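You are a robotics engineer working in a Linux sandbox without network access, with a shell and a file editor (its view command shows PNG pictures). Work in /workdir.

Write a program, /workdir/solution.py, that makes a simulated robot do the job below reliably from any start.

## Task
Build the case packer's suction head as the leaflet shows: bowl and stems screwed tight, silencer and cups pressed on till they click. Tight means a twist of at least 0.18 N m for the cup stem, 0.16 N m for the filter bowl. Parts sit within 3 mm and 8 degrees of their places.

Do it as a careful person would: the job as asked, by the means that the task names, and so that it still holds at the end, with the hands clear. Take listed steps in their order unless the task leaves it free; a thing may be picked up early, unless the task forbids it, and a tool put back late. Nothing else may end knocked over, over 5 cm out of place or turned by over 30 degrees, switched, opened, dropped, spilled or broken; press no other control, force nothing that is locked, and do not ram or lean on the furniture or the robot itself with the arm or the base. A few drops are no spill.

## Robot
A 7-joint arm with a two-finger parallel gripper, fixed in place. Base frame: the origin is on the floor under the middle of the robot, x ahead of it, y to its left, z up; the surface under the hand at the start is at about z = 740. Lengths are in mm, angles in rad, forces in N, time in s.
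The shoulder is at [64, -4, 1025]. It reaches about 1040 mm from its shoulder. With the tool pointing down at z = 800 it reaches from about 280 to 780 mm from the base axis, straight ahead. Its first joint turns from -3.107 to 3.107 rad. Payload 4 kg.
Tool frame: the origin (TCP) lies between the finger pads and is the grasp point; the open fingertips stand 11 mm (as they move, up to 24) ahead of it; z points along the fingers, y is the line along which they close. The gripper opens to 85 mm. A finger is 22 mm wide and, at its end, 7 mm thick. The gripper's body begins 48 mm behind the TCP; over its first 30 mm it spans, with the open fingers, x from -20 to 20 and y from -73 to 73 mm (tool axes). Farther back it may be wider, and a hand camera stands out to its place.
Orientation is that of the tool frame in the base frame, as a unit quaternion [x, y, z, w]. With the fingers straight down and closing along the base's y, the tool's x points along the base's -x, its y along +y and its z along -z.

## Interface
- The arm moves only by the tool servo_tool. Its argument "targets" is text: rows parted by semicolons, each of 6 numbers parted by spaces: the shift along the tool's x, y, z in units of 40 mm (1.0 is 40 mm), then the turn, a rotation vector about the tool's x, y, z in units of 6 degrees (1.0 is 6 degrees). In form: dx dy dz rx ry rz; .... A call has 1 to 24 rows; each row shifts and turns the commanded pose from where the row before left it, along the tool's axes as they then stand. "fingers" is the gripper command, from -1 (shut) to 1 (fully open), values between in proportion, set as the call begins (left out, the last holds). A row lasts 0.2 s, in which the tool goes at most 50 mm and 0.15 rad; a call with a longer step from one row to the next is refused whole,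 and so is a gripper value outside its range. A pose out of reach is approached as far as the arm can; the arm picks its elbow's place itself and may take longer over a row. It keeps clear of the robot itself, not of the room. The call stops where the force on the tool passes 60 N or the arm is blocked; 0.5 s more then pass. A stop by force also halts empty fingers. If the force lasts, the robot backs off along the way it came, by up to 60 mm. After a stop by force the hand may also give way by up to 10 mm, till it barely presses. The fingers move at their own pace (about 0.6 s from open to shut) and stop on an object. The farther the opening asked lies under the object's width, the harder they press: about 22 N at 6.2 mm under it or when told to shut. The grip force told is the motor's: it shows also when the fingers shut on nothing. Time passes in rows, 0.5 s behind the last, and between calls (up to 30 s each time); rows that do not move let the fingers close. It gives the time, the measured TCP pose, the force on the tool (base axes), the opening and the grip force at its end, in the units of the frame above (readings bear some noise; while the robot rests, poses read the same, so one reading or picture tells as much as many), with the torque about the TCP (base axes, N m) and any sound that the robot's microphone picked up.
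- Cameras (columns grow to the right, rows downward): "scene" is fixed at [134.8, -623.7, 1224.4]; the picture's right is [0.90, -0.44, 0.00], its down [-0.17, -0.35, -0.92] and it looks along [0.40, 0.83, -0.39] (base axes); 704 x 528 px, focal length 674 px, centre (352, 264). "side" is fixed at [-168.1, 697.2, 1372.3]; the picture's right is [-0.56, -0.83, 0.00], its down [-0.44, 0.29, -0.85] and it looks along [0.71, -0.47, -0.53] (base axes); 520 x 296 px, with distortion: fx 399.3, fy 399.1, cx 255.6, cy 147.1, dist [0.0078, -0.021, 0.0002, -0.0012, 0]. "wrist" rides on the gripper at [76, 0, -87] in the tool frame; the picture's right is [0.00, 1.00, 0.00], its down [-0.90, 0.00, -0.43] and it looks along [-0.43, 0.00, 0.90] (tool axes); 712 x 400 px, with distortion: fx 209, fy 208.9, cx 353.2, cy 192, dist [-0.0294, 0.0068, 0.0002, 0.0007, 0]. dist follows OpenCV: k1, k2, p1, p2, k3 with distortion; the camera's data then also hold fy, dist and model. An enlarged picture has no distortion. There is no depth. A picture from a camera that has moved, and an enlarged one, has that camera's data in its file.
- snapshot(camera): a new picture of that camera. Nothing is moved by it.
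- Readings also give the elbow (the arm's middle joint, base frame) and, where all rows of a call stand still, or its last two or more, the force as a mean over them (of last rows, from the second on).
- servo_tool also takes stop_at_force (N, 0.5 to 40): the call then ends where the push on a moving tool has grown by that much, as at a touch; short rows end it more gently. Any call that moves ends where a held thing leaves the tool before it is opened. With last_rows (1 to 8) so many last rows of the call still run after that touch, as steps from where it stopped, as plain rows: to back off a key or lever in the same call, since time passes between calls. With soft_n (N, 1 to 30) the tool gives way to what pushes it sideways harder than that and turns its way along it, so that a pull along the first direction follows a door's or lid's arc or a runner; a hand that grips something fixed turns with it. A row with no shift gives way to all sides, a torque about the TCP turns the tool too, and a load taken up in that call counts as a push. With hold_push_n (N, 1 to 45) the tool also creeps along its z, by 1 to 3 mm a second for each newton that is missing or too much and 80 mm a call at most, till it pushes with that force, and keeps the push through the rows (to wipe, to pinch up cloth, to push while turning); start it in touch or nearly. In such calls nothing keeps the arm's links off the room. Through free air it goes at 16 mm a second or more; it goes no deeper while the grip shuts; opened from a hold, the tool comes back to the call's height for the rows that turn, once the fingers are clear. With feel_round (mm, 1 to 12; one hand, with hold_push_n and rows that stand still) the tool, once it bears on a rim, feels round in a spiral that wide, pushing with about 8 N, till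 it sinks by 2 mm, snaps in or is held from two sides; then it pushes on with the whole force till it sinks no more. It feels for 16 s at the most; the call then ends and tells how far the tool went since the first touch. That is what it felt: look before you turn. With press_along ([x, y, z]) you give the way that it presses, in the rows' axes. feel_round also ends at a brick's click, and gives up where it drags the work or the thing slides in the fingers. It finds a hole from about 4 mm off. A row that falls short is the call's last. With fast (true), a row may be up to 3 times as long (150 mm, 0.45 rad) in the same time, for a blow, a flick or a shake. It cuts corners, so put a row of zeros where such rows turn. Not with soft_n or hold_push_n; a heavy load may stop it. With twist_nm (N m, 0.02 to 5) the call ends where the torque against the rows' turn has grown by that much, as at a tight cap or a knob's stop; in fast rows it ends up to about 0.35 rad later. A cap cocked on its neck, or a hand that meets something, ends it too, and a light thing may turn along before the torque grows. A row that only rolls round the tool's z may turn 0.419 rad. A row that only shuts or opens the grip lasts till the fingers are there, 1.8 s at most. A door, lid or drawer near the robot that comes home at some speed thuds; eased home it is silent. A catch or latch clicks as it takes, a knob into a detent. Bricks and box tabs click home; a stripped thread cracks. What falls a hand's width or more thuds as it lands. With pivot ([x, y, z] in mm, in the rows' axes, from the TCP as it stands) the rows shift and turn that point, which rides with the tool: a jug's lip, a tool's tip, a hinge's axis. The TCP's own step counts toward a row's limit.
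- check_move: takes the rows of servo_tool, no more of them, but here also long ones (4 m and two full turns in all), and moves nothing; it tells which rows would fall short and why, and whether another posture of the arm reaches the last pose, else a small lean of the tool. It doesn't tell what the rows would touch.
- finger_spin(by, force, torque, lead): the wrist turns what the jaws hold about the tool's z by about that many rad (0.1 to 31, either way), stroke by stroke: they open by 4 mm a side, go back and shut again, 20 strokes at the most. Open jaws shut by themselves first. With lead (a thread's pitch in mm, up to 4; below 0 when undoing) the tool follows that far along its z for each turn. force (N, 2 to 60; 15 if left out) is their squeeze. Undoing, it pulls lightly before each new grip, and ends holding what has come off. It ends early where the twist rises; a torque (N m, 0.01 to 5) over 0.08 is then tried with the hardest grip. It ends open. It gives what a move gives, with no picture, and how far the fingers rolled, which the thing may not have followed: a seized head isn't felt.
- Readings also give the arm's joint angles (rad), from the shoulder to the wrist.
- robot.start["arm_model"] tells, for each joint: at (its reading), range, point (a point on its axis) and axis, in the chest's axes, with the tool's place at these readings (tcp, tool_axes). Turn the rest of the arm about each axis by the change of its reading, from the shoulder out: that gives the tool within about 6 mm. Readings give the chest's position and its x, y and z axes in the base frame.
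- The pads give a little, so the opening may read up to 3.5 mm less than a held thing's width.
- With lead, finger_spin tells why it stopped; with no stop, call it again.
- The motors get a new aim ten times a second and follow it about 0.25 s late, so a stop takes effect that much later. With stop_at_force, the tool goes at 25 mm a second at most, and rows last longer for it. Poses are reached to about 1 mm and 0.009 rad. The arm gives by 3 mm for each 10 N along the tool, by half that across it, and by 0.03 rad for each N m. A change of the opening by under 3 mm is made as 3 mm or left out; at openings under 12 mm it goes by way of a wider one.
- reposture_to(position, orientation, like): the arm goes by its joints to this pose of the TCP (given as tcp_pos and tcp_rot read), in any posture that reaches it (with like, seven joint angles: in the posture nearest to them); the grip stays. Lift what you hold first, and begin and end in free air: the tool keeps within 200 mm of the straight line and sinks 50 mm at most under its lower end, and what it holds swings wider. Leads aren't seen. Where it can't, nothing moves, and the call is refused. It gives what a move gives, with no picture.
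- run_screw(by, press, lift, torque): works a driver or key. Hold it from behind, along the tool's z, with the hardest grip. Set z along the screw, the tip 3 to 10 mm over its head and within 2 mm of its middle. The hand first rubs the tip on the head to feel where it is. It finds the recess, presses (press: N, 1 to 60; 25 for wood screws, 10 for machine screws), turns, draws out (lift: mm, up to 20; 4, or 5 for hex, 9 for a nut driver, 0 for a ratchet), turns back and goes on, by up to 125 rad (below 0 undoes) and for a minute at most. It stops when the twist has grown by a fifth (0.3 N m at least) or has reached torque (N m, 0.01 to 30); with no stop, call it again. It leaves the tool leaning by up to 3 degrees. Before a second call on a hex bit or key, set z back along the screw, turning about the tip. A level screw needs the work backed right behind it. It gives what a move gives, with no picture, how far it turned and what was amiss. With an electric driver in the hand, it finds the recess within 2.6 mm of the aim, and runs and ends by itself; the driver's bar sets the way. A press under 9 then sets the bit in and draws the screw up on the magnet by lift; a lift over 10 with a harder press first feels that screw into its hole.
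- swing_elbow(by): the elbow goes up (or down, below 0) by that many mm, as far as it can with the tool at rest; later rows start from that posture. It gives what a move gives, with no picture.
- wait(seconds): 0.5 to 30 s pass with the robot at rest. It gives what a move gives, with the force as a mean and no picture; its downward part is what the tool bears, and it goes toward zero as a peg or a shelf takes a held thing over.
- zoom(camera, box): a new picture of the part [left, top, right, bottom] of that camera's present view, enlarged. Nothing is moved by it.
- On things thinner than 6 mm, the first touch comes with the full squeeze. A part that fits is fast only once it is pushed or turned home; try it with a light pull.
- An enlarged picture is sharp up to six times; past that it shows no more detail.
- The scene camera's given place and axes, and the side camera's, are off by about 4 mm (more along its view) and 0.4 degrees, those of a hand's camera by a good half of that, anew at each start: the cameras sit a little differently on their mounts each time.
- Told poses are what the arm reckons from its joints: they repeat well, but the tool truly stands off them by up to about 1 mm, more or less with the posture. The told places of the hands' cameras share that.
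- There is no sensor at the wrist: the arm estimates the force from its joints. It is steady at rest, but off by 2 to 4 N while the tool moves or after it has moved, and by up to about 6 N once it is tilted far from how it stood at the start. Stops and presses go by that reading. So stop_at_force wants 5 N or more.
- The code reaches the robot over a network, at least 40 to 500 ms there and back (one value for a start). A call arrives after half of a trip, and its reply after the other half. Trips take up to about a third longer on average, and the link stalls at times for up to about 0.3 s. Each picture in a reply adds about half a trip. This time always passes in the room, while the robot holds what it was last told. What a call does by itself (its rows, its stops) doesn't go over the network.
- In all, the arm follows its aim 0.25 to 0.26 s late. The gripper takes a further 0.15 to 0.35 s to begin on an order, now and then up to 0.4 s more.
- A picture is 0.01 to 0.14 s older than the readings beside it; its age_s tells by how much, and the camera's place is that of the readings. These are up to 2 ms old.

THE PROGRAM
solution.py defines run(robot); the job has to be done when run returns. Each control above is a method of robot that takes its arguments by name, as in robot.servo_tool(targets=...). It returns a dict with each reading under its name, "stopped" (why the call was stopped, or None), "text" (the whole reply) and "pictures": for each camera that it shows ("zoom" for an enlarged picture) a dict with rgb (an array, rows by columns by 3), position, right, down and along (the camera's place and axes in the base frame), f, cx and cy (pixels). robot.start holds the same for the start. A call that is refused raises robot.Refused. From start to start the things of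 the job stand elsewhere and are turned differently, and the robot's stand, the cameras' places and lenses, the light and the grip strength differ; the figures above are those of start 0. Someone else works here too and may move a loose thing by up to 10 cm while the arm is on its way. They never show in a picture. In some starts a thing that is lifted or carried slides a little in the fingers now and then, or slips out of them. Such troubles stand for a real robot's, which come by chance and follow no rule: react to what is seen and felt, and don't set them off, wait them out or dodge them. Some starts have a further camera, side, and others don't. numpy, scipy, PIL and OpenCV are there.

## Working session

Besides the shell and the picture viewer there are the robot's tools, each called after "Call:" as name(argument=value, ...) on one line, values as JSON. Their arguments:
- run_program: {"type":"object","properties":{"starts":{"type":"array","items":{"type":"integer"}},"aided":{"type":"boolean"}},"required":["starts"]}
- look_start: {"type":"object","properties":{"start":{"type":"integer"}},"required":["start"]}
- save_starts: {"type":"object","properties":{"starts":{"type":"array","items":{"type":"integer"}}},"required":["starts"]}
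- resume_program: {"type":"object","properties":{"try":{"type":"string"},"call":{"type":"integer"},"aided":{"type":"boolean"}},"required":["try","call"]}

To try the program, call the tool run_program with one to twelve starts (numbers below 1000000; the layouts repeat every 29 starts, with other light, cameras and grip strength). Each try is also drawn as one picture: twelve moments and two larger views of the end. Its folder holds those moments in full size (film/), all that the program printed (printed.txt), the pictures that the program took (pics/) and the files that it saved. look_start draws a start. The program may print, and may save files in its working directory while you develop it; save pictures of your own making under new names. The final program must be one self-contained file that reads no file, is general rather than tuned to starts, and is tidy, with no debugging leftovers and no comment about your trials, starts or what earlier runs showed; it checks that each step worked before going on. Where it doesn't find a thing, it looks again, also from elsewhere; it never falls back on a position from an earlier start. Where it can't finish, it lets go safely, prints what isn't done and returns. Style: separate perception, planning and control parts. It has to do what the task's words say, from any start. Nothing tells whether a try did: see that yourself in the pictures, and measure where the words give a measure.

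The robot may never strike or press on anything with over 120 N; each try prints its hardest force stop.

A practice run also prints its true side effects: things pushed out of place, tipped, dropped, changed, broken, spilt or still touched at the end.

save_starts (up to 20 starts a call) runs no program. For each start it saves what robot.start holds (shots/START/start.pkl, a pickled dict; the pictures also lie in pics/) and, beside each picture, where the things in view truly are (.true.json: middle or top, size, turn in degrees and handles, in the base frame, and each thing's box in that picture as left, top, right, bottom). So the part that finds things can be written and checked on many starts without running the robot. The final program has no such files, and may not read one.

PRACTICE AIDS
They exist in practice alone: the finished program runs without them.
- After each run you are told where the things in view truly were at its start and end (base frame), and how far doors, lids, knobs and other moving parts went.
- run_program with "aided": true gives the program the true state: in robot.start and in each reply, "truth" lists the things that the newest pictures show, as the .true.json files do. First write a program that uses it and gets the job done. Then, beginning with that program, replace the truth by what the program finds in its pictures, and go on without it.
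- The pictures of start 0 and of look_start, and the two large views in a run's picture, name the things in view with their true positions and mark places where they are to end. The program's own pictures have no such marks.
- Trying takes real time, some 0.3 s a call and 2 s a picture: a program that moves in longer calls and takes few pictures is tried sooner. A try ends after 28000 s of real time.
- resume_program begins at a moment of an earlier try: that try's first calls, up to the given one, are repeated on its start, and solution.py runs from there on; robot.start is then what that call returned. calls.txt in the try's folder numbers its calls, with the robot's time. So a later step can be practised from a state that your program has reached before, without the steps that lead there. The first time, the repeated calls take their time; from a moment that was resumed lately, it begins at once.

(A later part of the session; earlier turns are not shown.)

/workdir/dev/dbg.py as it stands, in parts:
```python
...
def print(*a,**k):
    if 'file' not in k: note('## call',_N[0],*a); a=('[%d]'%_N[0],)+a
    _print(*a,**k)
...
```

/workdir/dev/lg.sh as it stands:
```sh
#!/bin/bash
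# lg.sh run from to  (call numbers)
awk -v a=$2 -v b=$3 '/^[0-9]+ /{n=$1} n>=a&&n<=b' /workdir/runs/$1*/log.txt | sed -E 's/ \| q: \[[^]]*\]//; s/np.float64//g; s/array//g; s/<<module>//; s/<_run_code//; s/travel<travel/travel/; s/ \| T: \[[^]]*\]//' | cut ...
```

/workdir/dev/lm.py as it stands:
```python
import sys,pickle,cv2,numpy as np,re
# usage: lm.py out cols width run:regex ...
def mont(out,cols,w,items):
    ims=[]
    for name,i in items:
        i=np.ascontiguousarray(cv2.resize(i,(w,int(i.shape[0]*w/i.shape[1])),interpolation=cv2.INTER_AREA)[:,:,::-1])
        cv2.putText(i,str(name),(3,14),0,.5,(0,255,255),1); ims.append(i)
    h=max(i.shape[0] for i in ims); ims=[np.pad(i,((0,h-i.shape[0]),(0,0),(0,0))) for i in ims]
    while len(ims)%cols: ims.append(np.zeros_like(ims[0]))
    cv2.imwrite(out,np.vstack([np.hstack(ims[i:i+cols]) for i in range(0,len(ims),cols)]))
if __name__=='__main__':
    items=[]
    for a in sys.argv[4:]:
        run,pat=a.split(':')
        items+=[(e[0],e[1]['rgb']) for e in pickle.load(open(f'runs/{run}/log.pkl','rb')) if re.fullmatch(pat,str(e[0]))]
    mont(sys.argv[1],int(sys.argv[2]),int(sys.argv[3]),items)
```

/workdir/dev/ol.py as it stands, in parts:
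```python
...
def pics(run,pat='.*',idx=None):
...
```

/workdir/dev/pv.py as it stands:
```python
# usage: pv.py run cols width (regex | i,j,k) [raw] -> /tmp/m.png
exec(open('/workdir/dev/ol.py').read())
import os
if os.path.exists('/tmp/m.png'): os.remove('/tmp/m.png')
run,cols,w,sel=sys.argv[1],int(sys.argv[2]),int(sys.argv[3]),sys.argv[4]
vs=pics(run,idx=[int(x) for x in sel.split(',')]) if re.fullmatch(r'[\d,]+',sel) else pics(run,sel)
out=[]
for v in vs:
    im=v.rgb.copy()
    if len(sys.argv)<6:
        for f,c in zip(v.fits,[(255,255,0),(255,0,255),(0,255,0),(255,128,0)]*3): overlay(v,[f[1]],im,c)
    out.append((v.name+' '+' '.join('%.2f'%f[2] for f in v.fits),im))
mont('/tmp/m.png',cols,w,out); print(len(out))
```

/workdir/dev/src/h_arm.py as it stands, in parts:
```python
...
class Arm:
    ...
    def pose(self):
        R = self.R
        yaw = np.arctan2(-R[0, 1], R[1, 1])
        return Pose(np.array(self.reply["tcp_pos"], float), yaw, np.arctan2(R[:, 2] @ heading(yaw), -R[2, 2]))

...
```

```bash
cd /workdir && dev/lg.sh 016_start2 50 100 230 | grep -v adjust_plate; echo ......; grep -n -A3 " finge" runs/016_start2/log.txt | grep -E "finge " | cut -c1-520
```

```text
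50 servo grip<take<fetch {'fingers': -1.0, 'n': 1} 96.8 | [385.7, 178.9, 776.5] | F: [0.3, -2.5, 3.8] | w: 44.0 | g: 20.3
51 servo take<fetch {'n': 1} 97.8 | [384.9, 178.9, 810.9] | F: [0.6, -0.6, 1.5] | w: 44.0 | g: 20.5
52 zoom take<fetch pic 21 
   fit filter bowl 2 at [384.51 178.14 799.51] d_tool [-0.06  0.48  0.  ] turn 0.0 match 0.87 seen 0.71
   fit filter bowl 4 at [384.54 178.17 799.48] d_tool [ 0.04 -0.01  0.02] turn 0.3 match 0.87 seen 0.71
53 servo travel<align {'n': 14} 102.6 | [645.1, -70.6, 925.2] | F: [-0.3, -0.6, 1.1] | w: 44.0 | g: 20.5
54 zoom align pic 22 
   fit filter bowl 2 at [644.41 -71.17 913.8 ] d_tool [-0.01  0.17  0.  ] turn 0.0 match 0.82 seen 0.71
   fit filter bowl 4 at [644.9  -71.24 914.43] d_tool [ 0.49  0.01 -0.63] turn 0.9 match 0.84 seen 0.71
   site_offset [ 0.84 -0.81  0.  ] (0.1s)
55 servo go<insert {'n': 2} 104.5 | [644.5, -73.2, 872.4] | F: [-0.9, -0.8, 1.9] | w: 44.0 | g: 21.0
56 servo insert {'n': 5} 106.3 | [644.8, -72.6, 863.1] | F: [0.6, -0.2, 2.4] | w: 44.0 | g: 21.1
57 servo insert {'stop_at_force': 6.0, 'n': 22} 111.8 | [644.5, -72.1, 830.5] | F: [-1.0, 0.1, 1.6] | w: 44.0 | g: 20.1 | stopped in row 22: the force on the tool changed by as much as was asked; the commanded pose now lies on the
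   insert foot 6.0 (6.5s)
58 finge spin<screw {'by': 31.0, 'force': 20, 'torque': 0.3, 'lead': 2.0} 176.2 | [645.5, -72.4, 827.9] | F: [0.3, -0.1, 2.4] | w: 65.9 | g: 0.0 | fingers rolled: 15.882 | strokes: 6
59 finge spin<screw {'by': 31.0, 'force': 20, 'torque': 0.3, 'lead': 2.0} 203.5 | [645.0, -72.4, 827.1] | F: [-0.6, 0.5, 0.9] | w: 65.5 | g: 0.0 | fingers rolled: 2.496 | strokes: 3 | stopped: the twist at the wrist rose to the to
60 servo grip<release<confirm {'fingers': 0.33, 'n': 1} 204.8 | [645.0, -72.4, 827.1] | F: [-0.6, 0.5, 0.8] | w: 56.2 | g: 0.0
61 servo confirm {'n': 3} 206.2 | [644.4, -72.7, 881.5] | F: [0.7, 0.0, -0.4] | w: 56.2 | g: 0.1
62 zoom confirm pic 23 
   fit filter bowl 3 at [643.85 -72.09 813.92] d_tool [-0.77 -0.27 -0.31] turn 0.0 match 0.89 seen 1.00
   work_through DONE filter bowl (28.0, 0.0) t=206 real=181 (88.2s)
   choose silencer [ 511. -511.  749.] yaw-140 roll -77 tilt 32 lean -58 end 0 slack 16 (0.1s)
63 servo travel<fetch {'fingers': -0.2, 'n': 15} 210.7 | [491.0, -529.2, 798.8] | F: [-1.2, 1.2, 0.0] | w: 34.4 | g: 0.1
64 zoom inspect<fetch pic 24 
   fit silencer 3 at [ 512.15 -508.91  749.  ] d_tool [-1.86  1.02  1.18] turn 0.4 match 1.00 seen 1.00
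   fit silencer 3 at [ 512.76 -508.39  749.  ] d_tool [-0.67  0.01  0.43] turn 0.0 match 0.90 seen 1.00
65 servo take<fetch {'stop_at_force': 8.0, 'n': 8} 213.8 | [506.2, -513.5, 767.0] | F: [0.0, -1.4, 2.0] | w: 34.4 | g: 0.1
66 servo grip<take<fetch {'fingers': -1.0, 'n': 1} 215.3 | [506.0, -513.6, 766.8] | F: [0.0, -1.3, 2.0] | w: 18.1 | g: 20.9
67 servo take<fetch {'n': 1} 216.3 | [505.6, -514.7, 802.9] | F: [1.4, 0.1, 0.9] | w: 18.1 | g: 20.8
68 zoom take<fetch pic 25 
   fit silencer 2 at [ 512.86 -508.65  786.15] d_tool [-1.87 -0.08  0.  ] turn 0.0 match 0.84 seen 0.54
   fit silencer 4 at [ 511.74 -509.87  786.73] d_tool [ 1.08 -0.21 -1.36] turn 0.5 match 0.96 seen 0.52
69 servo travel<set_down<fetch {'n': 24} 223.3 | [379.3, -333.5, 824.6] | F: [1.3, 1.7, 0.4] | w: 18.1 | g: 21.6
70 servo travel<set_down<fetch {'n': 1} 224.3 | [379.4, -333.3, 788.7] | F: [2.0, 1.9, 1.0] | w: 18.1 | g: 20.5
71 servo set_down<fetch {'stop_at_force': 8.0, 'n': 4} 225.8 | [379.8, -334.4, 770.2] | F: [1.2, 1.1, 1.8] | w: 18.1 | g: 20.6
72 servo set_down<fetch {'stop_at_force': 6.0, 'n': 7} 228.2 | [379.3, -334.5, 767.1] | F: [0.8, 1.2, 2.0] | w: 18.1 | g: 20.8 | stopped in row 7: the force on the tool changed by as much as was asked; the commanded pose now lies 
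73 servo grip<release<let_go<set_down<fetch {'fingers': -0.29, 'n': 1} 229.4 | [379.4, -334.6, 767.2] | F: [0.2, 1.7, 1.1] | w: 30.0 | g: 0.0
74 servo let_go<set_down<fetch {'n': 2} 230.5 | [349.5, -326.7, 785.9] | F: [1.1, -0.2, -0.5] | w: 30.0 | g: 0.2
   choose silencer [ 395. -338.  759.] up roll 0 tilt 0 lean 0 end 0 slack 16 (0.1s)
75 servo travel<fetch {'fingers': -0.2, 'n': 11} 233.9 | [396.0, -338.7, 817.3] | F: [0.5, -0.4, 2.7] | w: 34.0 | g: 0.0
76 zoom inspect<fetch pic 26 
   fit silencer 2 at [ 394.9  -339.61  759.  ] d_tool [0.89 1.3  0.01] turn 0.0 match 0.99 seen 1.00
   fit silencer 2 at [ 395.18 -339.9   759.  ] d_tool [0.41 0.   0.  ] turn 0.0 match 0.89 seen 1.00
77 servo take<fetch {'stop_at_force': 8.0, 'n': 8} 237.1 | [394.6, -339.7, 780.7] | F: [0.7, -1.9, 3.2] | w: 34.0 | g: 0.0
78 servo grip<take<fetch {'fingers': -1.0, 'n': 1} 238.4 | [394.4, -339.8, 780.4] | F: [0.6, -1.4, 3.0] | w: 17.8 | g: 20.7
79 servo take<fetch {'n': 1} 239.4 | [394.9, -339.2, 815.8] | F: [1.2, -2.1, 0.9] | w: 17.8 | g: 20.6
80 zoom take<fetch pic 27 
   fit silencer 2 at [ 394.17 -340.87  794.4 ] d_tool [0.46 1.69 0.  ] turn 0.0 match 1.00 seen 0.70
   fit silencer 4 at [ 394.23 -340.93  794.51] d_tool [ 0.09  0.   -0.11] turn 0.1 match 1.00 seen 0.70
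81 servo travel<align {'n': 11} 244.1 | [642.4, -134.0, 882.1] | F: [-0.5, -0.5, 1.8] | w: 17.8 | g: 20.4
82 zoom align pic 28 
   fit silencer 2 at [ 641.67 -135.34  860.7 ] d_tool [-1.13 -0.22 -0.  ] turn 0.0 match 0.97 seen 0.65
   fit silencer 4 at [ 642.61 -135.61  862.11] d_tool [ 0.99  0.06 -1.41] turn 0.1 match 0.98 seen 0.64
   site_offset [-0.89 -0.63  0.  ] (0.1s)
83 servo go<insert {'n': 1} 246.7 | [643.3, -134.6, 858.3] | F: [0.7, -0.4, 1.9] | w: 17.8 | g: 20.6
84 servo insert {'n': 5} 249.2 | [643.6, -135.7, 850.4] | F: [1.1, -0.9, 3.6] | w: 17.8 | g: 21.3
85 servo insert {'stop_at_force': 6.0, 'n': 13} 252.6 | [643.6, -135.9, 835.7] | F: [0.0, -0.7, 8.8] | w: 17.8 | g: 20.4
   insert foot 8.7 (6.5s)
86 servo press<click {'hold_push_n': 12.0, 'soft_n': 2.0, 'n': 8} 255.0 | [643.8, -135.9, 834.5] | F: [-0.4, -1.1, 11.5] | w: 17.8 | g: 20.6 | heard: snap
87 servo grip<release<confirm {'fingers': -0.36, 'n': 1} 256.8 | [643.7, -135.9, 834.4] | F: [0.8, -1.3, 2.4] | w: 26.6 | g: 0.0
88 servo confirm {'n': 2} 257.9 | [642.7, -135.8, 867.5] | F: [0.7, 0.1, 1.3] | w: 26.6 | g: 0.0
89 zoom confirm pic 29 
   fit silencer 3 at [ 643.36 -137.21  813.15] d_tool [-0.62  0.91 -1.15] turn 0.0 match 1.00 seen 1.00
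   work_through DONE silencer (-36.0, 0.0) t=258 real=231 (49.9s)
   choose ring [495. -93. 744.] up roll -30 tilt 0 lean 0 end 0 slack 16 (0.4s)
90 servo travel<fetch {'fingers': -0.06, 'n': 8} 261.2 | [495.3, -93.2, 786.9] | F: [0.8, -0.4, 2.4] | w: 40.0 | g: 0.0
91 zoom inspect<fetch pic 30 
   fit spacer ring 2 at [493.87 -95.3  744.  ] d_tool [ 0.16  2.51 -0.  ] turn 0.0 match 0.93 seen 1.00
92 servo take<fetch {'stop_at_force': 8.0, 'n': 5} 263.6 | [493.9, -95.5, 765.0] | F: [0.2, 0.5, 1.5] | w: 40.0 | g: 0.0
93 servo grip<take<fetch {'fingers': -1.0, 'n': 1} 265.2 | [494.0, -95.5, 765.5] | F: [0.5, 0.6, 2.1] | w: 23.7 | g: 20.8
94 servo take<fetch {'n': 1} 266.2 | [494.1, -95.6, 801.0] | F: [-1.7, -1.3, 1.6] | w: 23.7 | g: 21.0
95 zoom take<fetch pic 31 
   fit spacer ring 2 at [493.16 -95.97 779.5 ] d_tool [-0.13  0.91  0.  ] turn 0.0 match 0.95 seen 0.84
   fit spacer ring 4 at [493.09 -95.91 779.33] d_tool [-0.09 -0.    0.17] turn 1.3 match 0.95 seen 0.84
96 servo travel<align {'n': 7} 269.5 | [600.4, -12.2, 871.3] | F: [-0.7, -1.0, 1.6] | w: 23.7 | g: 20.7
97 zoom align pic 32 
   fit spacer ring 2 at [599.26 -13.84 849.8 ] d_tool [0.84 1.05 0.  ] turn 0.0 match 0.89 seen 0.85
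   fit spacer ring 4 at [598.93 -13.42 849.01] d_tool [-0.53 -0.05  0.8 ] turn 1.3 match 0.94 seen 0.85
   site_offset [0.99 0.39 0.  ] (0.2s)
98 servo go<insert {'n': 1} 271.7 | [600.9, -11.4, 842.1] | F: [1.3, 0.3, 2.0] | w: 23.7 | g: 20.8
99 servo insert {'n': 4} 273.3 | [601.4, -11.2, 835.0] | F: [-0.5, -0.3, 2.6] | w: 23.7 | g: 20.9
100 servo insert {'stop_at_force': 6.0, 'n': 16} 277.3 | [601.7, -11.6, 813.7] | F: [-1.3, -0.5, 6.8] | w: 23.7 | g: 20.9
   insert foot 0.2 (6.5s)
......
92:58 finge spin<screw {'by': 31.0, 'force': 20, 'torque': 0.3, 'lead': 2.0} 176.2 | [645.5, -72.4, 827.9] | F: [0.3, -0.1, 2.4] | T: [0.16, 0.19, 0.05] | w: 65.9 | g: 0.0 | q: [0.248, 0.965, 0.792, 1.265, -0.691, 1.185, -2.861] | fingers rolled: 15.882 | strokes: 6
93:59 finge spin<screw {'by': 31.0, 'force': 20, 'torque': 0.3, 'lead': 2.0} 203.5 | [645.0, -72.4, 827.1] | F: [-0.6, 0.5, 0.9] | T: [-0.02, 0.08, -0.08] | w: 65.5 | g: 0.0 | q: [0.14, 0.904, 0.536, 1.262, -0.471, 1.1, -1.871] | fingers rolled: 2.496 | strokes: 3 | stopped: the twist at the wrist rose to the torque asked for
280:168 finge spin<screw {'by': 31.0, 'force': 20, 'torque': 0.3, 'lead': 1.5} 465.7 | [602.4, -12.4, 829.1] | F: [-0.2, -0.5, 0.5] | T: [0.37, 0.08, -0.02] | w: 40.3 | g: 0.0 | q: [0.44, 0.892, 0.859, 1.489, -0.728, 1.089, -2.951] | fingers rolled: 16.057 | strokes: 6
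281:169 finge spin<screw {'by': 31.0, 'force': 20, 'torque': 0.3, 'lead': 1.5} 531.5 | [601.8, -12.4, 827.7] | F: [-1.2, -0.3, 2.9] | T: [0.22, -0.12, -0.14] | w: 40.0 | g: 0.1 | q: [0.19, 0.782, 0.38, 1.473, -0.333, 0.946, -1.264] | fingers rolled: 10.612 | strokes: 6
282:170 finge spin<screw {'by': 31.0, 'force': 20, 'torque': 0.3, 'lead': 1.5} 586.8 | [601.7, -11.3, 828.9] | F: [-0.3, -0.4, 2.5] | T: [0.21, 0.03, -0.09] | w: 39.6 | g: 0.0 | q: [0.225, 0.784, 0.443, 1.485, -0.394, 0.948, -1.463] | fingers rolled: 4.032 | strokes: 8 | stopped: the twist at the wrist rose to the torque asked for
328:199 finge spin<screw {'by': 31.0, 'force': 20, 'torque': 0.3, 'lead': 1.5} 701.6 | [688.0, -11.7, 829.8] | F: [0.7, -1.0, 1.1] | T: [0.26, 0.17, 0.07] | w: 39.2 | g: 0.1 | q: [0.258, 1.002, 0.663, 1.086, -0.593, 1.22, -2.801] | fingers rolled: 15.708 | strokes: 6
329:200 finge spin<screw {'by': 31.0, 'force': 20, 'torque': 0.3, 'lead': 1.5} 769.1 | [687.4, -12.2, 828.1] | F: [0.4, 0.2, 3.2] | T: [0.23, 0.14, -0.12] | w: 38.5 | g: 0.1 | q: [0.068, 0.942, 0.218, 1.082, -0.213, 1.124, -0.955] | fingers rolled: 10.507 | strokes: 6
330:201 finge spin<screw {'by': 31.0, 'force': 20, 'torque': 0.3, 'lead': 1.5} 811.7 | [688.7, -12.1, 828.0] | F: [0.4, 0.4, 2.8] | T: [-0.07, -0.03, -0.07] | w: 39.2 | g: 0.0 | q: [0.236, 0.986, 0.606, 1.101, -0.555, 1.183, -2.512] | fingers rolled: 4.136 | strokes: 5 | stopped: it turns too hard, or the strokes slip, at about 0.29 N m
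331:202 finge spin<screw {'by': 31.0, 'force': 20, 'torque': 0.3, 'lead': 1.5} 876.8 | [686.9, -11.2, 828.9] | F: [-0.7, -0.2, 0.9] | T: [0.25, -0.08, -0.19] | w: 39.2 | g: 0.0 | q: [0.075, 0.939, 0.23, 1.091, -0.225, 1.121, -0.998] | fingers rolled: 7.627 | strokes: 6
332:203 finge spin<screw {'by': 31.0, 'force': 20, 'torque': 0.3, 'lead': 1.5} 942.5 | [687.2, -12.4, 828.9] | F: [-0.4, 0.1, 1.1] | T: [0.27, 0.06, -0.09] | w: 39.6 | g: 0.1 | q: [0.466, 1.328, 1.543, 1.124, -1.37, 1.642, -2.934] | fingers rolled: 5.55 | strokes: 9
```

```bash
cd /workdir && cat > /tmp/a.py <<'E'
exec(open('/workdir/dev/ol.py').read())
for v in pics('016_start2',idx=range(16,34)):
    R=v.e['R']; print(v.name, R.T@(v.told[0]-v.pose.p), (R.T@v.told[1])[:,2]*100, {k:x for k,x in v.e['pic'].items() if k in('age_s',)})
print(v.e['pic'].keys())
E
python3 /tmp/a.py; ls runs/016_start2; sed -n 52,56p runs/016_start2/calls.txt | cut -c1-300
```

```text
16 c34 fetch [ 75.03   0.68 -85.97] [-43.06   0.13  90.26] {'age_s': 0.02}
17 c38 ch [ 75.23   1.18 -85.89] [-43.13  -0.07  90.21] {'age_s': 0.025}
18 c40  [ 74.8    0.39 -85.86] [-43.04   0.02  90.26] {'age_s': 0.028}
19 c46  [ 74.88   0.74 -85.61] [-43.06   0.14  90.26] {'age_s': 0.036}
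20 c48 fetch [ 74.91   0.34 -85.6 ] [-42.97  -0.24  90.3 ] {'age_s': 0.038}
21 c52 ch [ 74.79   0.18 -85.07] [-43.17   0.11  90.21] {'age_s': 0.029}
22 c54  [ 74.93   0.29 -85.6 ] [-43.1    0.08  90.24] {'age_s': 0.016}
23 c62  [ 76.63   0.04 -86.  ] [-43.09   0.26  90.24] {'age_s': 0.041}
24 c64 fetch [ 77.3    0.22 -85.83] [-42.73   0.27  90.42] {'age_s': 0.034}
25 c68 ch [ 76.24  -0.9  -87.47] [-42.94   0.31  90.3 ] {'age_s': 0.042}
26 c76 fetch [ 75.35   0.99 -85.51] [-43.18   0.07  90.19] {'age_s': 0.03}
27 c80 ch [ 75.8    1.19 -85.34] [-43.19   0.05  90.19] {'age_s': 0.038}
28 c82  [ 75.44   1.4  -86.84] [-43.04  -0.1   90.26] {'age_s': 0.042}
29 c89  [ 75.55   0.95 -85.8 ] [-43.15   0.08  90.21] {'age_s': 0.041}
30 c91 fetch [ 75.22   0.91 -86.05] [-43.15   0.02  90.21] {'age_s': 0.035}
31 c95 ch [ 75.18   0.47 -86.3 ] [-43.09   0.1   90.24] {'age_s': 0.019}
32 c97  [ 75.76   1.66 -85.73] [-43.18  -0.04  90.2 ] {'age_s': 0.026}
33 c103  [ 75.45   0.74 -85.68] [-43.21   0.16  90.19] {'age_s': 0.015}
dict_keys(['position', 'right', 'down', 'along', 'f', 'cx', 'cy', 'age_s', 'rgb'])
calls.txt
film
film.png
log.txt
pics
pics.pkl
printed.txt
room.pkl
solution.py
52 98.0 s zoom
53 102.6 s servo_tool
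54 102.8 s zoom
55 104.5 s servo_tool
56 106.3 s servo_tool
```

```bash
cd /workdir && dev/lg.sh 016_start2 203 225 260 | grep -v "adjust_plate\|  fit" | cut -c1-300; echo; dev/lg.sh 016_start3 186 236 260 | grep -v "adjust_plate"
```

```text
203 finge spin<screw {'by': 31.0, 'force': 20, 'torque': 0.3, 'lead': 1.5} 942.5 | [687.2, -12.4, 828.9] | F: [-0.4, 0.1, 1.1] | w: 39.6 | g: 0.1 | fingers rolled: 5.55 | strokes: 9
## call 203 cup stem: the cup stem did not come tight
204 wait wait<recover {'seconds': 1.5} 944.8 | [687.2, -12.4, 828.9] | F: [-0.3, 0.1, 1.0] | w: 39.6 | g: 0.1
205 servo travel<look_from<look_around {'fingers': 1.0, 'n': 20} 946.5 | [681.9, -11.8, 910.5] | F: [0.8, -2.2, 1.6] | w: 85.1 | g: 0.0 | out of reach, approached as far as the arm can: row 4 (row 4: joint 7 at its end (1 is at the shoulder); short by 6.0 mm a
206 servo go<travel<look_from<look_around {'n': 1} 947.5 | [681.2, -10.4, 920.0] | F: [0.9, -2.7, 2.0] | w: 85.1 | g: 0.1 | out of reach, approached as far as the arm can: row 1 (row 1: joint 7 at its end (1 is at the shoulder); short by 20.0 mm and 0.0 rad)
207 servo go<travel<look_from<look_around {'n': 1} 949.1 | [679.0, -12.8, 938.9] | F: [0.8, -1.7, 1.5] | w: 85.1 | g: 0.1
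208 repos untwist<travel<look_from<look_around<recover {} 966.3 | [679.2, -12.8, 939.6] | F: [-1.1, -1.3, 2.0] | w: 85.1 | g: 0.0
209 servo travel<look_from<look_around {'fingers': 1.0, 'n': 17} 970.7 | [661.4, -27.5, 910.3] | F: [0.8, -0.9, 0.3] | w: 85.1 | g: 0.0
210 snapshot look_from<look_around<recover pic 57 
211 servo travel<look_from<look_around {'fingers': 1.0, 'n': 11} 974.2 | [662.3, 3.7, 911.4] | F: [1.4, -0.8, 1.2] | w: 85.1 | g: 0.1
212 snapshot look_from<look_around<recover pic 58 
   update_parts stem [600. 123. 753.] yaw-80; cup [ 639. -294.  760.] up; stem [720. 283. 753.] yaw-60; strainer [561.  37. 749.] up; strainer [ 516. -139.  750.] up; strainer [ 512. -281.  750.] up; strainer [ 722. -302.  750.] up; cup [ 790. -405.  760.] up;
   choose stem [600. 123. 753.] yaw-80 roll 86 tilt 0 lean 0 end 0 slack 16 (0.1s)
213 servo travel<fetch {'fingers': -0.01, 'n': 22} 980.4 | [598.5, 132.4, 805.1] | F: [0.2, -0.3, 2.6] | w: 42.2 | g: 0.1
214 zoom inspect<fetch pic 59 
215 servo take<fetch {'stop_at_force': 8.0, 'n': 9} 983.6 | [599.8, 132.3, 769.9] | F: [0.6, -0.3, 2.3] | w: 42.2 | g: 0.0
216 servo grip<take<fetch {'fingers': -1.0, 'n': 1} 985.2 | [600.7, 133.0, 769.8] | F: [0.0, -0.6, 2.1] | w: 25.9 | g: 20.8
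217 servo take<fetch {'n': 1} 986.3 | [600.9, 132.6, 805.2] | F: [0.1, -2.5, 1.8] | w: 25.9 | g: 21.2
218 zoom take<fetch pic 60 
219 servo travel<set_down<fetch {'n': 14} 991.2 | [615.7, 148.4, 792.3] | F: [0.8, 0.8, 1.5] | w: 25.9 | g: 21.1
220 servo set_down<fetch {'stop_at_force': 8.0, 'n': 4} 992.8 | [614.9, 147.2, 773.1] | F: [0.3, -1.0, 1.9] | w: 25.9 | g: 20.9
221 servo set_down<fetch {'stop_at_force': 6.0, 'n': 6} 994.8 | [616.4, 148.0, 769.5] | F: [0.6, -0.5, 5.1] | w: 25.9 | g: 20.7
222 servo grip<release<let_go<set_down<fetch {'fingers': -0.11, 'n': 1} 996.1 | [616.2, 147.6, 767.5] | F: [0.4, -0.3, 2.1] | w: 38.1 | g: 0.1
223 servo let_go<set_down<fetch {'n': 2} 997.5 | [614.6, 147.3, 800.8] | F: [0.2, 0.4, 2.1] | w: 38.1 | g: 0.0
   choose stem [608. 146. 753.] yaw-165 roll 0 tilt -54 lean 38 end 0 slack 16 (0.1s)
224 servo travel<fetch {'fingers': -0.01, 'n': 9} 1001.1 | [563.2, 134.3, 796.6] | F: [2.0, -0.4, 0.8] | w: 42.2 | g: 0.0
225 zoom inspect<fetch pic 61 

186 servo go<insert {'n': 1} 399.4 | [552.8, -112.7, 845.6] | F: [-1.3, 0.1, 1.0] | w: 26.0 | g: 39.5
187 servo insert {'n': 4} 400.8 | [552.1, -113.7, 837.4] | F: [-1.3, 0.5, -1.8] | w: 26.0 | g: 39.9
188 servo insert {'stop_at_force': 6.0, 'n': 6} 402.8 | [552.3, -112.6, 830.6] | F: [-0.3, -1.4, -1.3] | w: 26.0 | g: 39.9 | stopped in row 6: the force on the tool changed by as much as was asked; the commanded pose now lies on the row's line, as far along as
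   insert foot 13.9 (4.3s)
189 finge spin<screw {'by': 31.0, 'force': 20, 'torque': 0.3, 'lead': 1.5} 465.9 | [552.5, -113.0, 828.0] | F: [-1.9, -0.9, -1.6] | w: 38.9 | g: 0.1 | fingers rolled: 16.057 | strokes: 6
190 finge spin<screw {'by': 31.0, 'force': 20, 'torque': 0.3, 'lead': 1.5} 519.1 | [552.6, -113.1, 826.8] | F: [-1.8, 0.4, -0.4] | w: 38.9 | g: 0.2 | fingers rolled: 8.744 | strokes: 5 | stopped: the twist at the wrist rose to the torque asked for
191 servo grip<release<confirm {'fingers': -0.18, 'n': 1} 520.4 | [552.6, -113.0, 826.8] | F: [-1.8, 0.3, -0.3] | w: 34.7 | g: 0.1
192 servo confirm {'n': 3} 521.6 | [552.8, -112.7, 887.9] | F: [-0.3, -0.7, -1.6] | w: 34.7 | g: 0.1
193 zoom confirm pic 55 
   fit cup stem 3 at [ 553.56 -112.36  820.48] d_tool [-2.47  0.43  0.55] turn 0.0 match 0.95 seen 1.00
## call 193 cup stem: the cup stem is not at its place
194 wait wait<recover {'seconds': 1.5} 524.0 | [552.3, -113.1, 887.9] | F: [-0.5, -0.7, -0.4] | w: 34.7 | g: 0.2
195 servo travel<look_from<look_around {'fingers': 1.0, 'n': 24} 529.5 | [525.2, -122.1, 911.4] | F: [-1.9, -1.2, -0.5] | w: 84.8 | g: 0.1
196 servo travel<look_from<look_around {'fingers': 1.0, 'n': 1} 530.3 | [525.0, -122.2, 911.3] | F: [-1.9, -1.1, -0.8] | w: 84.8 | g: 0.1
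197 snapshot look_from<look_around<recover pic 56 
198 servo travel<look_from<look_around {'fingers': 1.0, 'n': 11} 533.4 | [531.3, -91.4, 910.7] | F: [-0.6, -0.6, -1.4] | w: 84.8 | g: 0.0
199 snapshot look_from<look_around<recover pic 57 
   update_parts strainer [689. -62. 750.] up; cup [ 502. -271.  760.] up; stem [733. -76. 753.] yaw-80; cup [ 433. -358.  760.] up; strainer [ 742. -261.  750.] up; strainer [ 700. -232.  750.] up; stem [388.  87. 753.] yaw180; stem [474. 145. 753.] yaw-140; c
   choose stem [388.  87. 753.] yaw180 roll -14 tilt 0 lean 0 end 0 slack 16 (0.1s)
200 servo travel<fetch {'fingers': -0.01, 'n': 9} 536.6 | [398.3, 86.1, 804.6] | F: [-0.4, -0.4, 0.5] | w: 41.7 | g: 0.0
201 zoom inspect<fetch pic 58 
   fit cup stem 3 at [390.66  89.62 752.56] d_tool [ 2.42 -2.92 -0.01] turn 7.8 match 0.92 seen 1.00
   fit cup stem 3 at [393.38  90.86 752.56] d_tool [ 2.71 -1.24 -0.01] turn 9.9 match 0.35 seen 1.00
202 servo take<fetch {'stop_at_force': 8.0, 'n': 9} 539.5 | [401.0, 91.6, 770.3] | F: [-1.3, 0.4, 0.4] | w: 41.7 | g: 0.0
203 servo grip<take<fetch {'fingers': -1.0, 'n': 1} 540.9 | [401.0, 91.6, 770.4] | F: [-1.4, 0.4, 0.4] | w: 26.0 | g: 39.8
204 servo take<fetch {'n': 1} 541.8 | [400.2, 90.0, 805.7] | F: [-1.8, -1.2, -2.1] | w: 26.0 | g: 40.1
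205 zoom take<fetch pic 59 
   fit cup stem 2 at [390.23  88.13 787.9 ] d_tool [ 0.45  0.54 -0.  ] turn 0.0 match 0.85 seen 0.83
   fit cup stem 4 at [389.97  88.12 787.59] d_tool [-0.26 -0.03  0.31] turn 2.0 match 0.90 seen 0.84
206 servo travel<set_down<fetch {'n': 7} 544.9 | [633.4, 51.1, 791.2] | F: [-1.6, -1.1, -0.5] | w: 26.0 | g: 39.8
207 servo set_down<fetch {'stop_at_force': 8.0, 'n': 4} 546.3 | [632.9, 49.9, 773.9] | F: [0.4, -0.4, 0.0] | w: 26.0 | g: 39.9
208 servo set_down<fetch {'stop_at_force': 6.0, 'n': 7} 548.3 | [633.2, 51.1, 770.7] | F: [-1.4, -0.1, 3.7] | w: 26.0 | g: 40.0
209 servo grip<release<let_go<set_down<fetch {'fingers': -0.11, 'n': 1} 550.0 | [633.2, 51.1, 770.7] | F: [-0.2, 0.0, 0.3] | w: 38.1 | g: 0.1
210 servo let_go<set_down<fetch {'n': 2} 551.0 | [633.6, 51.3, 799.9] | F: [-1.1, 0.3, -0.5] | w: 38.1 | g: 0.0
   choose stem [623.  50. 753.] yaw-175 roll 0 tilt -54 lean 38 end 0 slack 16 (0.1s)
211 servo travel<fetch {'fingers': -0.01, 'n': 9} 554.2 | [575.9, 45.7, 796.0] | F: [-0.9, -2.0, 1.9] | w: 42.0 | g: 0.2
212 zoom inspect<fetch pic 60 
   fit cup stem 3 at [621.87  48.92 752.56] d_tool [-0.83  0.61 -1.15] turn 0.6 match 0.88 seen 1.00
   fit cup stem 3 at [623.4   49.01 752.56] d_tool [0.89 0.05 1.24] turn 2.1 match 0.39 seen 1.00
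213 servo take<fetch {'stop_at_force': 8.0, 'n': 11} 557.5 | [618.8, 48.3, 763.3] | F: [-1.8, -1.5, 2.2] | w: 42.0 | g: 0.2
214 servo go<take<fetch {'n': 1} 558.3 | [617.5, 49.0, 765.0] | F: [-0.9, -2.4, 0.3] | w: 42.0 | g: 0.0
215 servo grip<take<fetch {'fingers': -1.0, 'n': 1} 559.5 | [617.5, 49.0, 764.8] | F: [-0.7, -2.4, 0.2] | w: 26.0 | g: 40.4
216 servo take<fetch {'n': 1} 560.4 | [618.2, 47.6, 799.1] | F: [-0.1, -1.6, 0.7] | w: 26.0 | g: 39.8
217 zoom take<fetch pic 61 
   fit cup stem 2 at [622.7   47.57 787.18] d_tool [ 0.46  0.41 -0.  ] turn 0.0 match 0.81 seen 0.92
   fit cup stem 4 at [622.76  47.5  786.72] d_tool [-0.34  0.07  0.32] turn 1.4 match 0.80 seen 0.92
218 servo travel<set_down<fetch {'n': 14} 565.0 | [463.3, 1.1, 791.4] | F: [-0.7, 0.9, -1.8] | w: 26.0 | g: 40.2
219 servo set_down<fetch {'stop_at_force': 8.0, 'n': 4} 566.4 | [461.8, 0.6, 772.1] | F: [-1.4, 1.6, -0.8] | w: 26.0 | g: 40.1
220 servo set_down<fetch {'stop_at_force': 6.0, 'n': 7} 568.6 | [461.9, 0.5, 769.6] | F: [-1.5, 0.1, -0.5] | w: 26.0 | g: 39.7 | stopped in row 7: the force on the tool changed by as much as was asked; the commanded pose now lies on the row's line, as far alon
221 servo grip<release<let_go<set_down<fetch {'fingers': -0.11, 'n': 1} 569.8 | [461.9, 0.5, 769.6] | F: [-1.4, 0.1, -1.0] | w: 38.1 | g: 0.1
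222 servo let_go<set_down<fetch {'n': 3} 571.0 | [493.5, 1.0, 810.2] | F: [-2.6, 0.5, -0.9] | w: 38.1 | g: 0.0
   choose stem [450.   0. 765.] up roll 0 tilt 0 lean 0 end 0 slack 16 (0.2s)
223 servo travel<fetch {'fingers': -0.01, 'n': 8} 573.5 | [449.1, 0.3, 828.9] | F: [-2.2, -0.6, -0.3] | w: 42.0 | g: 0.1
224 zoom inspect<fetch pic 62 
   fit cup stem 2 at [449.5   -0.26 765.  ] d_tool [-0.35  0.38  0.  ] turn 0.0 match 0.94 seen 1.00
   fit cup stem 2 at [454.2    1.89 765.  ] d_tool [ 4.71 -2.13 -0.03] turn 0.0 match 0.32 seen 1.00
225 servo take<fetch {'stop_at_force': 8.0, 'n': 13} 577.1 | [450.4, -1.5, 769.6] | F: [-1.1, 1.0, 2.1] | w: 42.0 | g: 0.0
226 servo go<take<fetch {'n': 1} 577.9 | [449.6, -0.2, 769.5] | F: [-0.6, 1.1, 0.6] | w: 42.0 | g: 0.1
227 servo grip<take<fetch {'fingers': -1.0, 'n': 1} 579.6 | [449.7, -0.2, 769.6] | F: [-1.1, 1.2, 0.0] | w: 26.0 | g: 40.0
228 servo take<fetch {'n': 1} 580.5 | [449.7, 0.4, 804.4] | F: [-0.6, 1.1, -1.4] | w: 26.0 | g: 39.6
229 zoom take<fetch pic 63 
   fit cup stem 2 at [449.81  -0.4  799.8 ] d_tool [ 0.35  0.8  -0.  ] turn 0.0 match 0.91 seen 0.78
   fit cup stem 4 at [449.97  -0.41 800.06] d_tool [ 0.16  0.01 -0.26] turn 0.4 match 0.92 seen 0.78
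230 servo travel<align {'n': 7} 583.0 | [551.9, -113.3, 877.2] | F: [-2.2, 0.0, -0.7] | w: 26.0 | g: 40.0
231 zoom align pic 64 
   fit cup stem 2 at [ 551.43 -113.52  872.6 ] d_tool [-0.54 -0.48  0.  ] turn 0.0 match 0.90 seen 0.77
   fit cup stem 4 at [ 552.04 -113.63  873.35] d_tool [ 0.63 -0.03 -0.75] turn 0.4 match 0.92 seen 0.77
   site_offset [ 1.16 -0.11  0.  ] (0.1s)
232 servo go<insert {'n': 1} 584.5 | [555.5, -114.2, 861.8] | F: [-4.2, 1.1, 22.7] | w: 25.5 | g: 39.4
233 servo go<insert {'n': 1} 585.3 | [556.3, -114.4, 854.0] | F: [-4.4, -0.5, 35.8] | w: 25.5 | g: 40.1
234 servo go<insert {'n': 1} 586.1 | [556.2, -114.3, 853.9] | F: [-3.0, -0.3, 46.0] | w: 25.5 | g: 40.2
## call 234 cup stem: the arm did not get to a pose
235 servo travel<set_down<recover {'n': 6} 588.5 | [405.1, -169.4, 767.0] | F: [0.6, -0.3, 1.2] | w: 25.2 | g: 40.0
236 servo go<travel<set_down<recover {'n': 4} 589.9 | [405.2, -169.6, 940.0] | F: [-1.8, -1.9, -2.5] | w: 25.2 | g: 39.6
```

```bash
cd /workdir && grep -E "update_parts" runs/016_start0/log.txt | cut -c1-600 | sed -n '1,2p'; dev/lg.sh 016_start1 321 345 200 | grep -v "adjust_plate"; dev/lg.sh 016_start1 381 387 200; dev/lg.sh 016_start3 74 84 200
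```

```text
   update_parts cup [454.  76. 760.] up; cup [738. -74. 760.] up; ring [514. 108. 744.] up; cup [ 374. -112.  759.] up; element [415. 196. 758.] up; ring [643. 425. 744.] up; stem [702. 336. 753.] yaw-40; ring [484. 350. 744.] up; ring [503. 530. 744.] up; strainer [611. -21. 750.] up; stem [642. 562. 753.] yaw-20; strainer [686. 152. 750.] up; cup [680.  -5. 760.] up; strainer [494. 248. 749.] up; bowl [585. 467. 765.] up; strainer [ 684. -192.  750.] up; silencer [ 598. -167.  749.] yaw40; stem [384. 267. 753.] yaw60; stem [405. 519. 753.] yaw80 (5.6s)
   update_parts cup [454.  76. 760.] up; cup [738. -74. 760.] up; ring [514. 108. 744.] up; cup [ 374. -112.  759.] up; stem [701. 336. 753.] yaw-40; strainer [611. -21. 750.] up; cup [680.  -5. 760.] up; stem [642. 562. 753.] yaw-20; strainer [ 683. -192.  750.] up; strainer [686. 152. 750.] up; strainer [494. 248. 749.] up; stem [385. 268. 753.] yaw60; stem [404. 519. 753.] yaw80 (2.9s)
321 servo travel<fetch {'fingers': -0.34, 'n': 7} 1359.2 | [541.0, 55.7, 799.4] | F: [-0.4, 0.3, 0.3] | w: 28.1 | g: 0.1
322 zoom inspect<fetch pic 82 
   fit dust strainer 2 at [540.01  55.25 749.5 ] d_tool [-1.41  0.25  0.01] turn 0.0 match 0.88 seen 1.00
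323 servo take<fetch {'stop_at_force': 8.0, 'n': 6} 1361.7 | [539.6, 55.0, 774.2] | F: [0.7, 0.7, 0.9] | w: 28.1 | g: 0.1
324 servo grip<take<fetch {'fingers': -1.0, 'n': 1} 1362.9 | [539.6, 55.0, 774.3] | F: [0.8, 0.9, 1.1] | w: 12.0 | g: 25.6
325 servo take<fetch {'n': 1} 1363.7 | [540.5, 55.4, 810.6] | F: [-0.9, 0.2, -1.2] | w: 12.0 | g: 24.7
326 zoom take<fetch pic 83 
   fit dust strainer 2 at [540.48  56.23 785.8 ] d_tool [-0.09 -0.78  0.  ] turn 0.0 match 1.00 seen 0.69
   fit dust strainer 4 at [537.46  54.91 780.93] d_tool [-3.29  0.11  4.87] turn 7.2 match 1.00 seen 0.76
327 servo travel<align {'n': 8} 1366.5 | [689.4, 38.6, 908.2] | F: [-1.0, 0.4, 0.9] | w: 12.0 | g: 25.2
328 zoom align pic 84 
   fit dust strainer 2 at [689.01  40.03 883.4 ] d_tool [-0.48 -0.67 -0.  ] turn 0.0 match 0.93 seen 0.67
   fit dust strainer 4 at [686.09  39.78 879.09] d_tool [-2.92  0.06  4.32] turn 5.8 match 0.94 seen 0.71
## call 328 dust strainer: the dust strainer has slid in the fingers
329 servo travel<set_down<recover {'n': 7} 1370.0 | [632.4, 204.3, 799.4] | F: [-0.3, 0.2, 0.2] | w: 12.0 | g: 24.9
330 servo set_down<recover {'stop_at_force': 8.0, 'n': 4} 1371.4 | [633.9, 205.4, 782.2] | F: [0.0, 0.0, -0.1] | w: 12.0 | g: 25.2
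331 servo set_down<recover {'stop_at_force': 6.0, 'n': 8} 1373.6 | [634.2, 203.6, 775.0] | F: [0.6, -0.3, 0.0] | w: 12.0 | g: 24.9
332 servo grip<release<let_go<set_down<recover {'fingers': -0.44, 'n': 1} 1374.6 | [633.6, 204.7, 774.9] | F: [0.2, -0.5, 0.2] | w: 23.5 | g: 0.1
333 servo let_go<set_down<recover {'n': 1} 1375.4 | [635.1, 204.2, 791.8] | F: [1.0, 0.4, -1.3] | w: 23.5 | g: 0.0
   choose strainer [628. 203. 750.] up roll 0 tilt 0 lean 0 end 0 slack 16 (0.3s)
334 servo travel<fetch {'fingers': -0.34, 'n': 3} 1376.9 | [629.3, 203.5, 799.3] | F: [0.5, 0.2, 0.0] | w: 27.6 | g: 0.0
335 zoom inspect<fetch pic 85 
   fit dust strainer 2 at [630.45 204.06 749.5 ] d_tool [ 2.41 -0.35 -0.01] turn 0.0 match 0.86 seen 1.00
336 servo take<fetch {'stop_at_force': 8.0, 'n': 6} 1379.0 | [630.0, 204.0, 774.1] | F: [-0.4, -0.6, -0.5] | w: 27.6 | g: 0.0
337 servo grip<take<fetch {'fingers': -1.0, 'n': 1} 1380.4 | [629.8, 204.0, 774.8] | F: [-0.5, -0.2, -1.5] | w: 12.0 | g: 25.0
338 servo take<fetch {'n': 1} 1381.2 | [630.2, 203.4, 809.6] | F: [0.0, -1.0, -0.4] | w: 12.0 | g: 24.7
339 zoom take<fetch pic 86 
   fit dust strainer 2 at [630.75 204.34 784.29] d_tool [ 0.47 -0.71  0.  ] turn 0.0 match 0.93 seen 0.69
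   fit dust strainer 4 at [631.37 204.59 785.27] d_tool [ 0.66 -0.03 -0.98] turn 0.8 match 0.95 seen 0.70
340 servo travel<align {'n': 8} 1383.9 | [688.6, 39.3, 909.1] | F: [-0.7, -0.1, 0.3] | w: 12.0 | g: 25.0
341 zoom align pic 87 
   fit dust strainer 2 at [689.18  40.24 883.79] d_tool [-0.23 -0.2  -0.  ] turn 0.0 match 0.95 seen 0.69
   fit dust strainer 4 at [687.39  40.1  881.13] d_tool [-1.78  0.03  2.67] turn 3.5 match 0.97 seen 0.72
   fit cup stem 2 at [688.9   38.91 821.  ] d_tool [ 0.23  0.49 -0.  ] turn 0.0 match 0.91 seen 1.00
   site_offset [ 0.26 -0.48  0.  ] (0.1s)
342 servo go<insert {'n': 1} 1385.3 | [689.7, 39.0, 893.9] | F: [-0.6, -0.1, -0.4] | w: 12.0 | g: 25.1
343 servo insert {'n': 4} 1386.7 | [689.9, 37.2, 887.2] | F: [-1.0, 0.6, -1.0] | w: 12.0 | g: 24.9
344 servo insert {'stop_at_force': 6.0, 'n': 10} 1389.3 | [689.0, 38.3, 873.1] | F: [-1.3, 0.8, -0.1] | w: 12.0 | g: 24.9
   insert foot 47.6 (3.8s)
345 servo grip<release<confirm {'fingers': -0.51, 'n': 1} 1390.5 | [689.8, 38.6, 873.0] | F: [-1.0, 0.2, -1.3] | w: 20.9 | g: 0.0
381 zoom align pic 97 
   fit dust strainer 2 at [ 689.31 -136.51  883.2 ] d_tool [-0.21  0.    0.  ] turn 0.0 match 0.95 seen 0.67
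   fit dust strainer 4 at [ 688.13 -136.31  881.36] d_tool [-1.2   0.06  1.83] turn 0.8 match 0.96 seen 0.67
   fit cup stem 2 at [ 688.64 -136.9   821.  ] d_tool [-0.3   0.36 -0.  ] turn 0.0 match 0.91 seen 0.99
   site_offset [-0.37 -0.29  0.  ] (0.1s)
382 servo go<insert {'n': 1} 1436.8 | [689.0, -138.8, 894.0] | F: [-0.8, 0.1, -0.1] | w: 12.0 | g: 24.7
383 servo insert {'n': 4} 1438.2 | [689.7, -138.0, 885.8] | F: [-0.6, -1.5, 0.4] | w: 12.0 | g: 24.1
384 servo insert {'stop_at_force': 6.0, 'n': 9} 1440.6 | [689.4, -138.3, 873.5] | F: [-1.5, -0.4, 0.1] | w: 12.0 | g: 25.0
   insert foot 48.3 (4.0s)
385 servo grip<release<confirm {'fingers': -0.51, 'n': 1} 1441.8 | [689.3, -138.4, 873.4] | F: [-0.9, -0.6, -1.5] | w: 20.9 | g: 0.0
386 servo confirm {'n': 2} 1442.8 | [689.6, -139.2, 898.2] | F: [-1.0, -0.7, -0.1] | w: 20.9 | g: 0.1
387 zoom confirm pic 98 
   fit dust strainer 3 at [ 686.41 -136.51  842.13] d_tool [-2.57  0.45  4.86] turn 0.0 match 0.83 seen 1.00
## call 387 dust strainer: the dust strainer is not at its place
74 zoom confirm pic 25 
   fit filter bowl 3 at [ 596.15 -172.63  813.79] d_tool [-0.92 -0.08 -0.19] turn 0.0 match 0.90 seen 1.00
   work_through DONE filter bowl (28.0, 0.0) t=212 real=194 (85.2s)
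   choose silencer [ 688. -299.  749.] yaw-140 roll -4 tilt 0 lean 0 end 1 slack 16 (0.4s)
75 servo travel<fetch {'fingers': 0.27, 'n': 17} 217.4 | [687.5, -298.9, 794.1] | F: [-2.1, -1.3, -1.4] | w: 53.2 | g: 0.0
76 zoom inspect<fetch pic 26 
   fit silencer 3 at [ 686.87 -297.83  749.  ] d_tool [-1.32 -0.9   0.01] turn 2.0 match 0.96 seen 1.00
   fit silencer 3 at [ 687.04 -297.67  749.  ] d_tool [ 0.06 -0.22 -0.  ] turn 0.2 match 0.77 seen 1.00
77 servo take<fetch {'stop_at_force': 8.0, 'n': 7} 220.0 | [686.8, -298.4, 764.3] | F: [-0.7, 0.2, -0.2] | w: 53.2 | g: 0.1
78 servo grip<take<fetch {'fingers': -1.0, 'n': 1} 221.7 | [686.6, -298.4, 764.9] | F: [0.1, -0.5, -0.5] | w: 40.9 | g: 40.0
79 servo take<fetch {'n': 1} 222.6 | [687.9, -297.2, 799.8] | F: [-1.3, 1.6, 0.2] | w: 40.9 | g: 39.8
80 zoom take<fetch pic 27 
   fit silencer 2 at [ 683.38 -294.68  783.9 ] d_tool [-5.08  0.24  0.  ] turn 0.0 match 0.26 seen 0.82
   fit silencer 4 at [ 682.88 -294.46  783.29] d_tool [-5.63  0.32  0.61] turn 0.0 match 0.26 seen 0.83
## call 80 silencer: the silencer was not seen in the fingers
81 servo travel<set_down<recover {'n': 12} 227.4 | [414.9, -170.8, 786.5] | F: [-2.1, 0.3, 1.5] | w: 40.9 | g: 39.7
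82 servo set_down<recover {'stop_at_force': 8.0, 'n': 4} 228.9 | [416.5, -172.7, 768.3] | F: [-1.5, -1.3, -0.2] | w: 40.9 | g: 40.2
83 servo set_down<recover {'stop_at_force': 6.0, 'n': 7} 230.9 | [416.9, -172.6, 764.5] | F: [-1.1, 0.8, 3.6] | w: 40.9 | g: 40.0
84 servo grip<release<let_go<set_down<recover {'fingers': 0.24, 'n': 1} 232.5 | [416.8, -172.5, 764.5] | F: [-2.4, -0.1, -0.5] | w: 52.9 | g: 0.1
```

```bash
cd /workdir && python3 dev/pv.py 016_start1 3 640 82,83,84,87,88,98 && cp /tmp/m.png /tmp/m1.png && python3 dev/pv.py 016_start3 3 640 26,27,55 && python3 -c "
import cv2,numpy as np
cv2.imwrite('/tmp/m.png',np.vstack([cv2.imread('/tmp/m1.png'),cv2.imread('/tmp/m.png')]))"
```

```text
6
3
```

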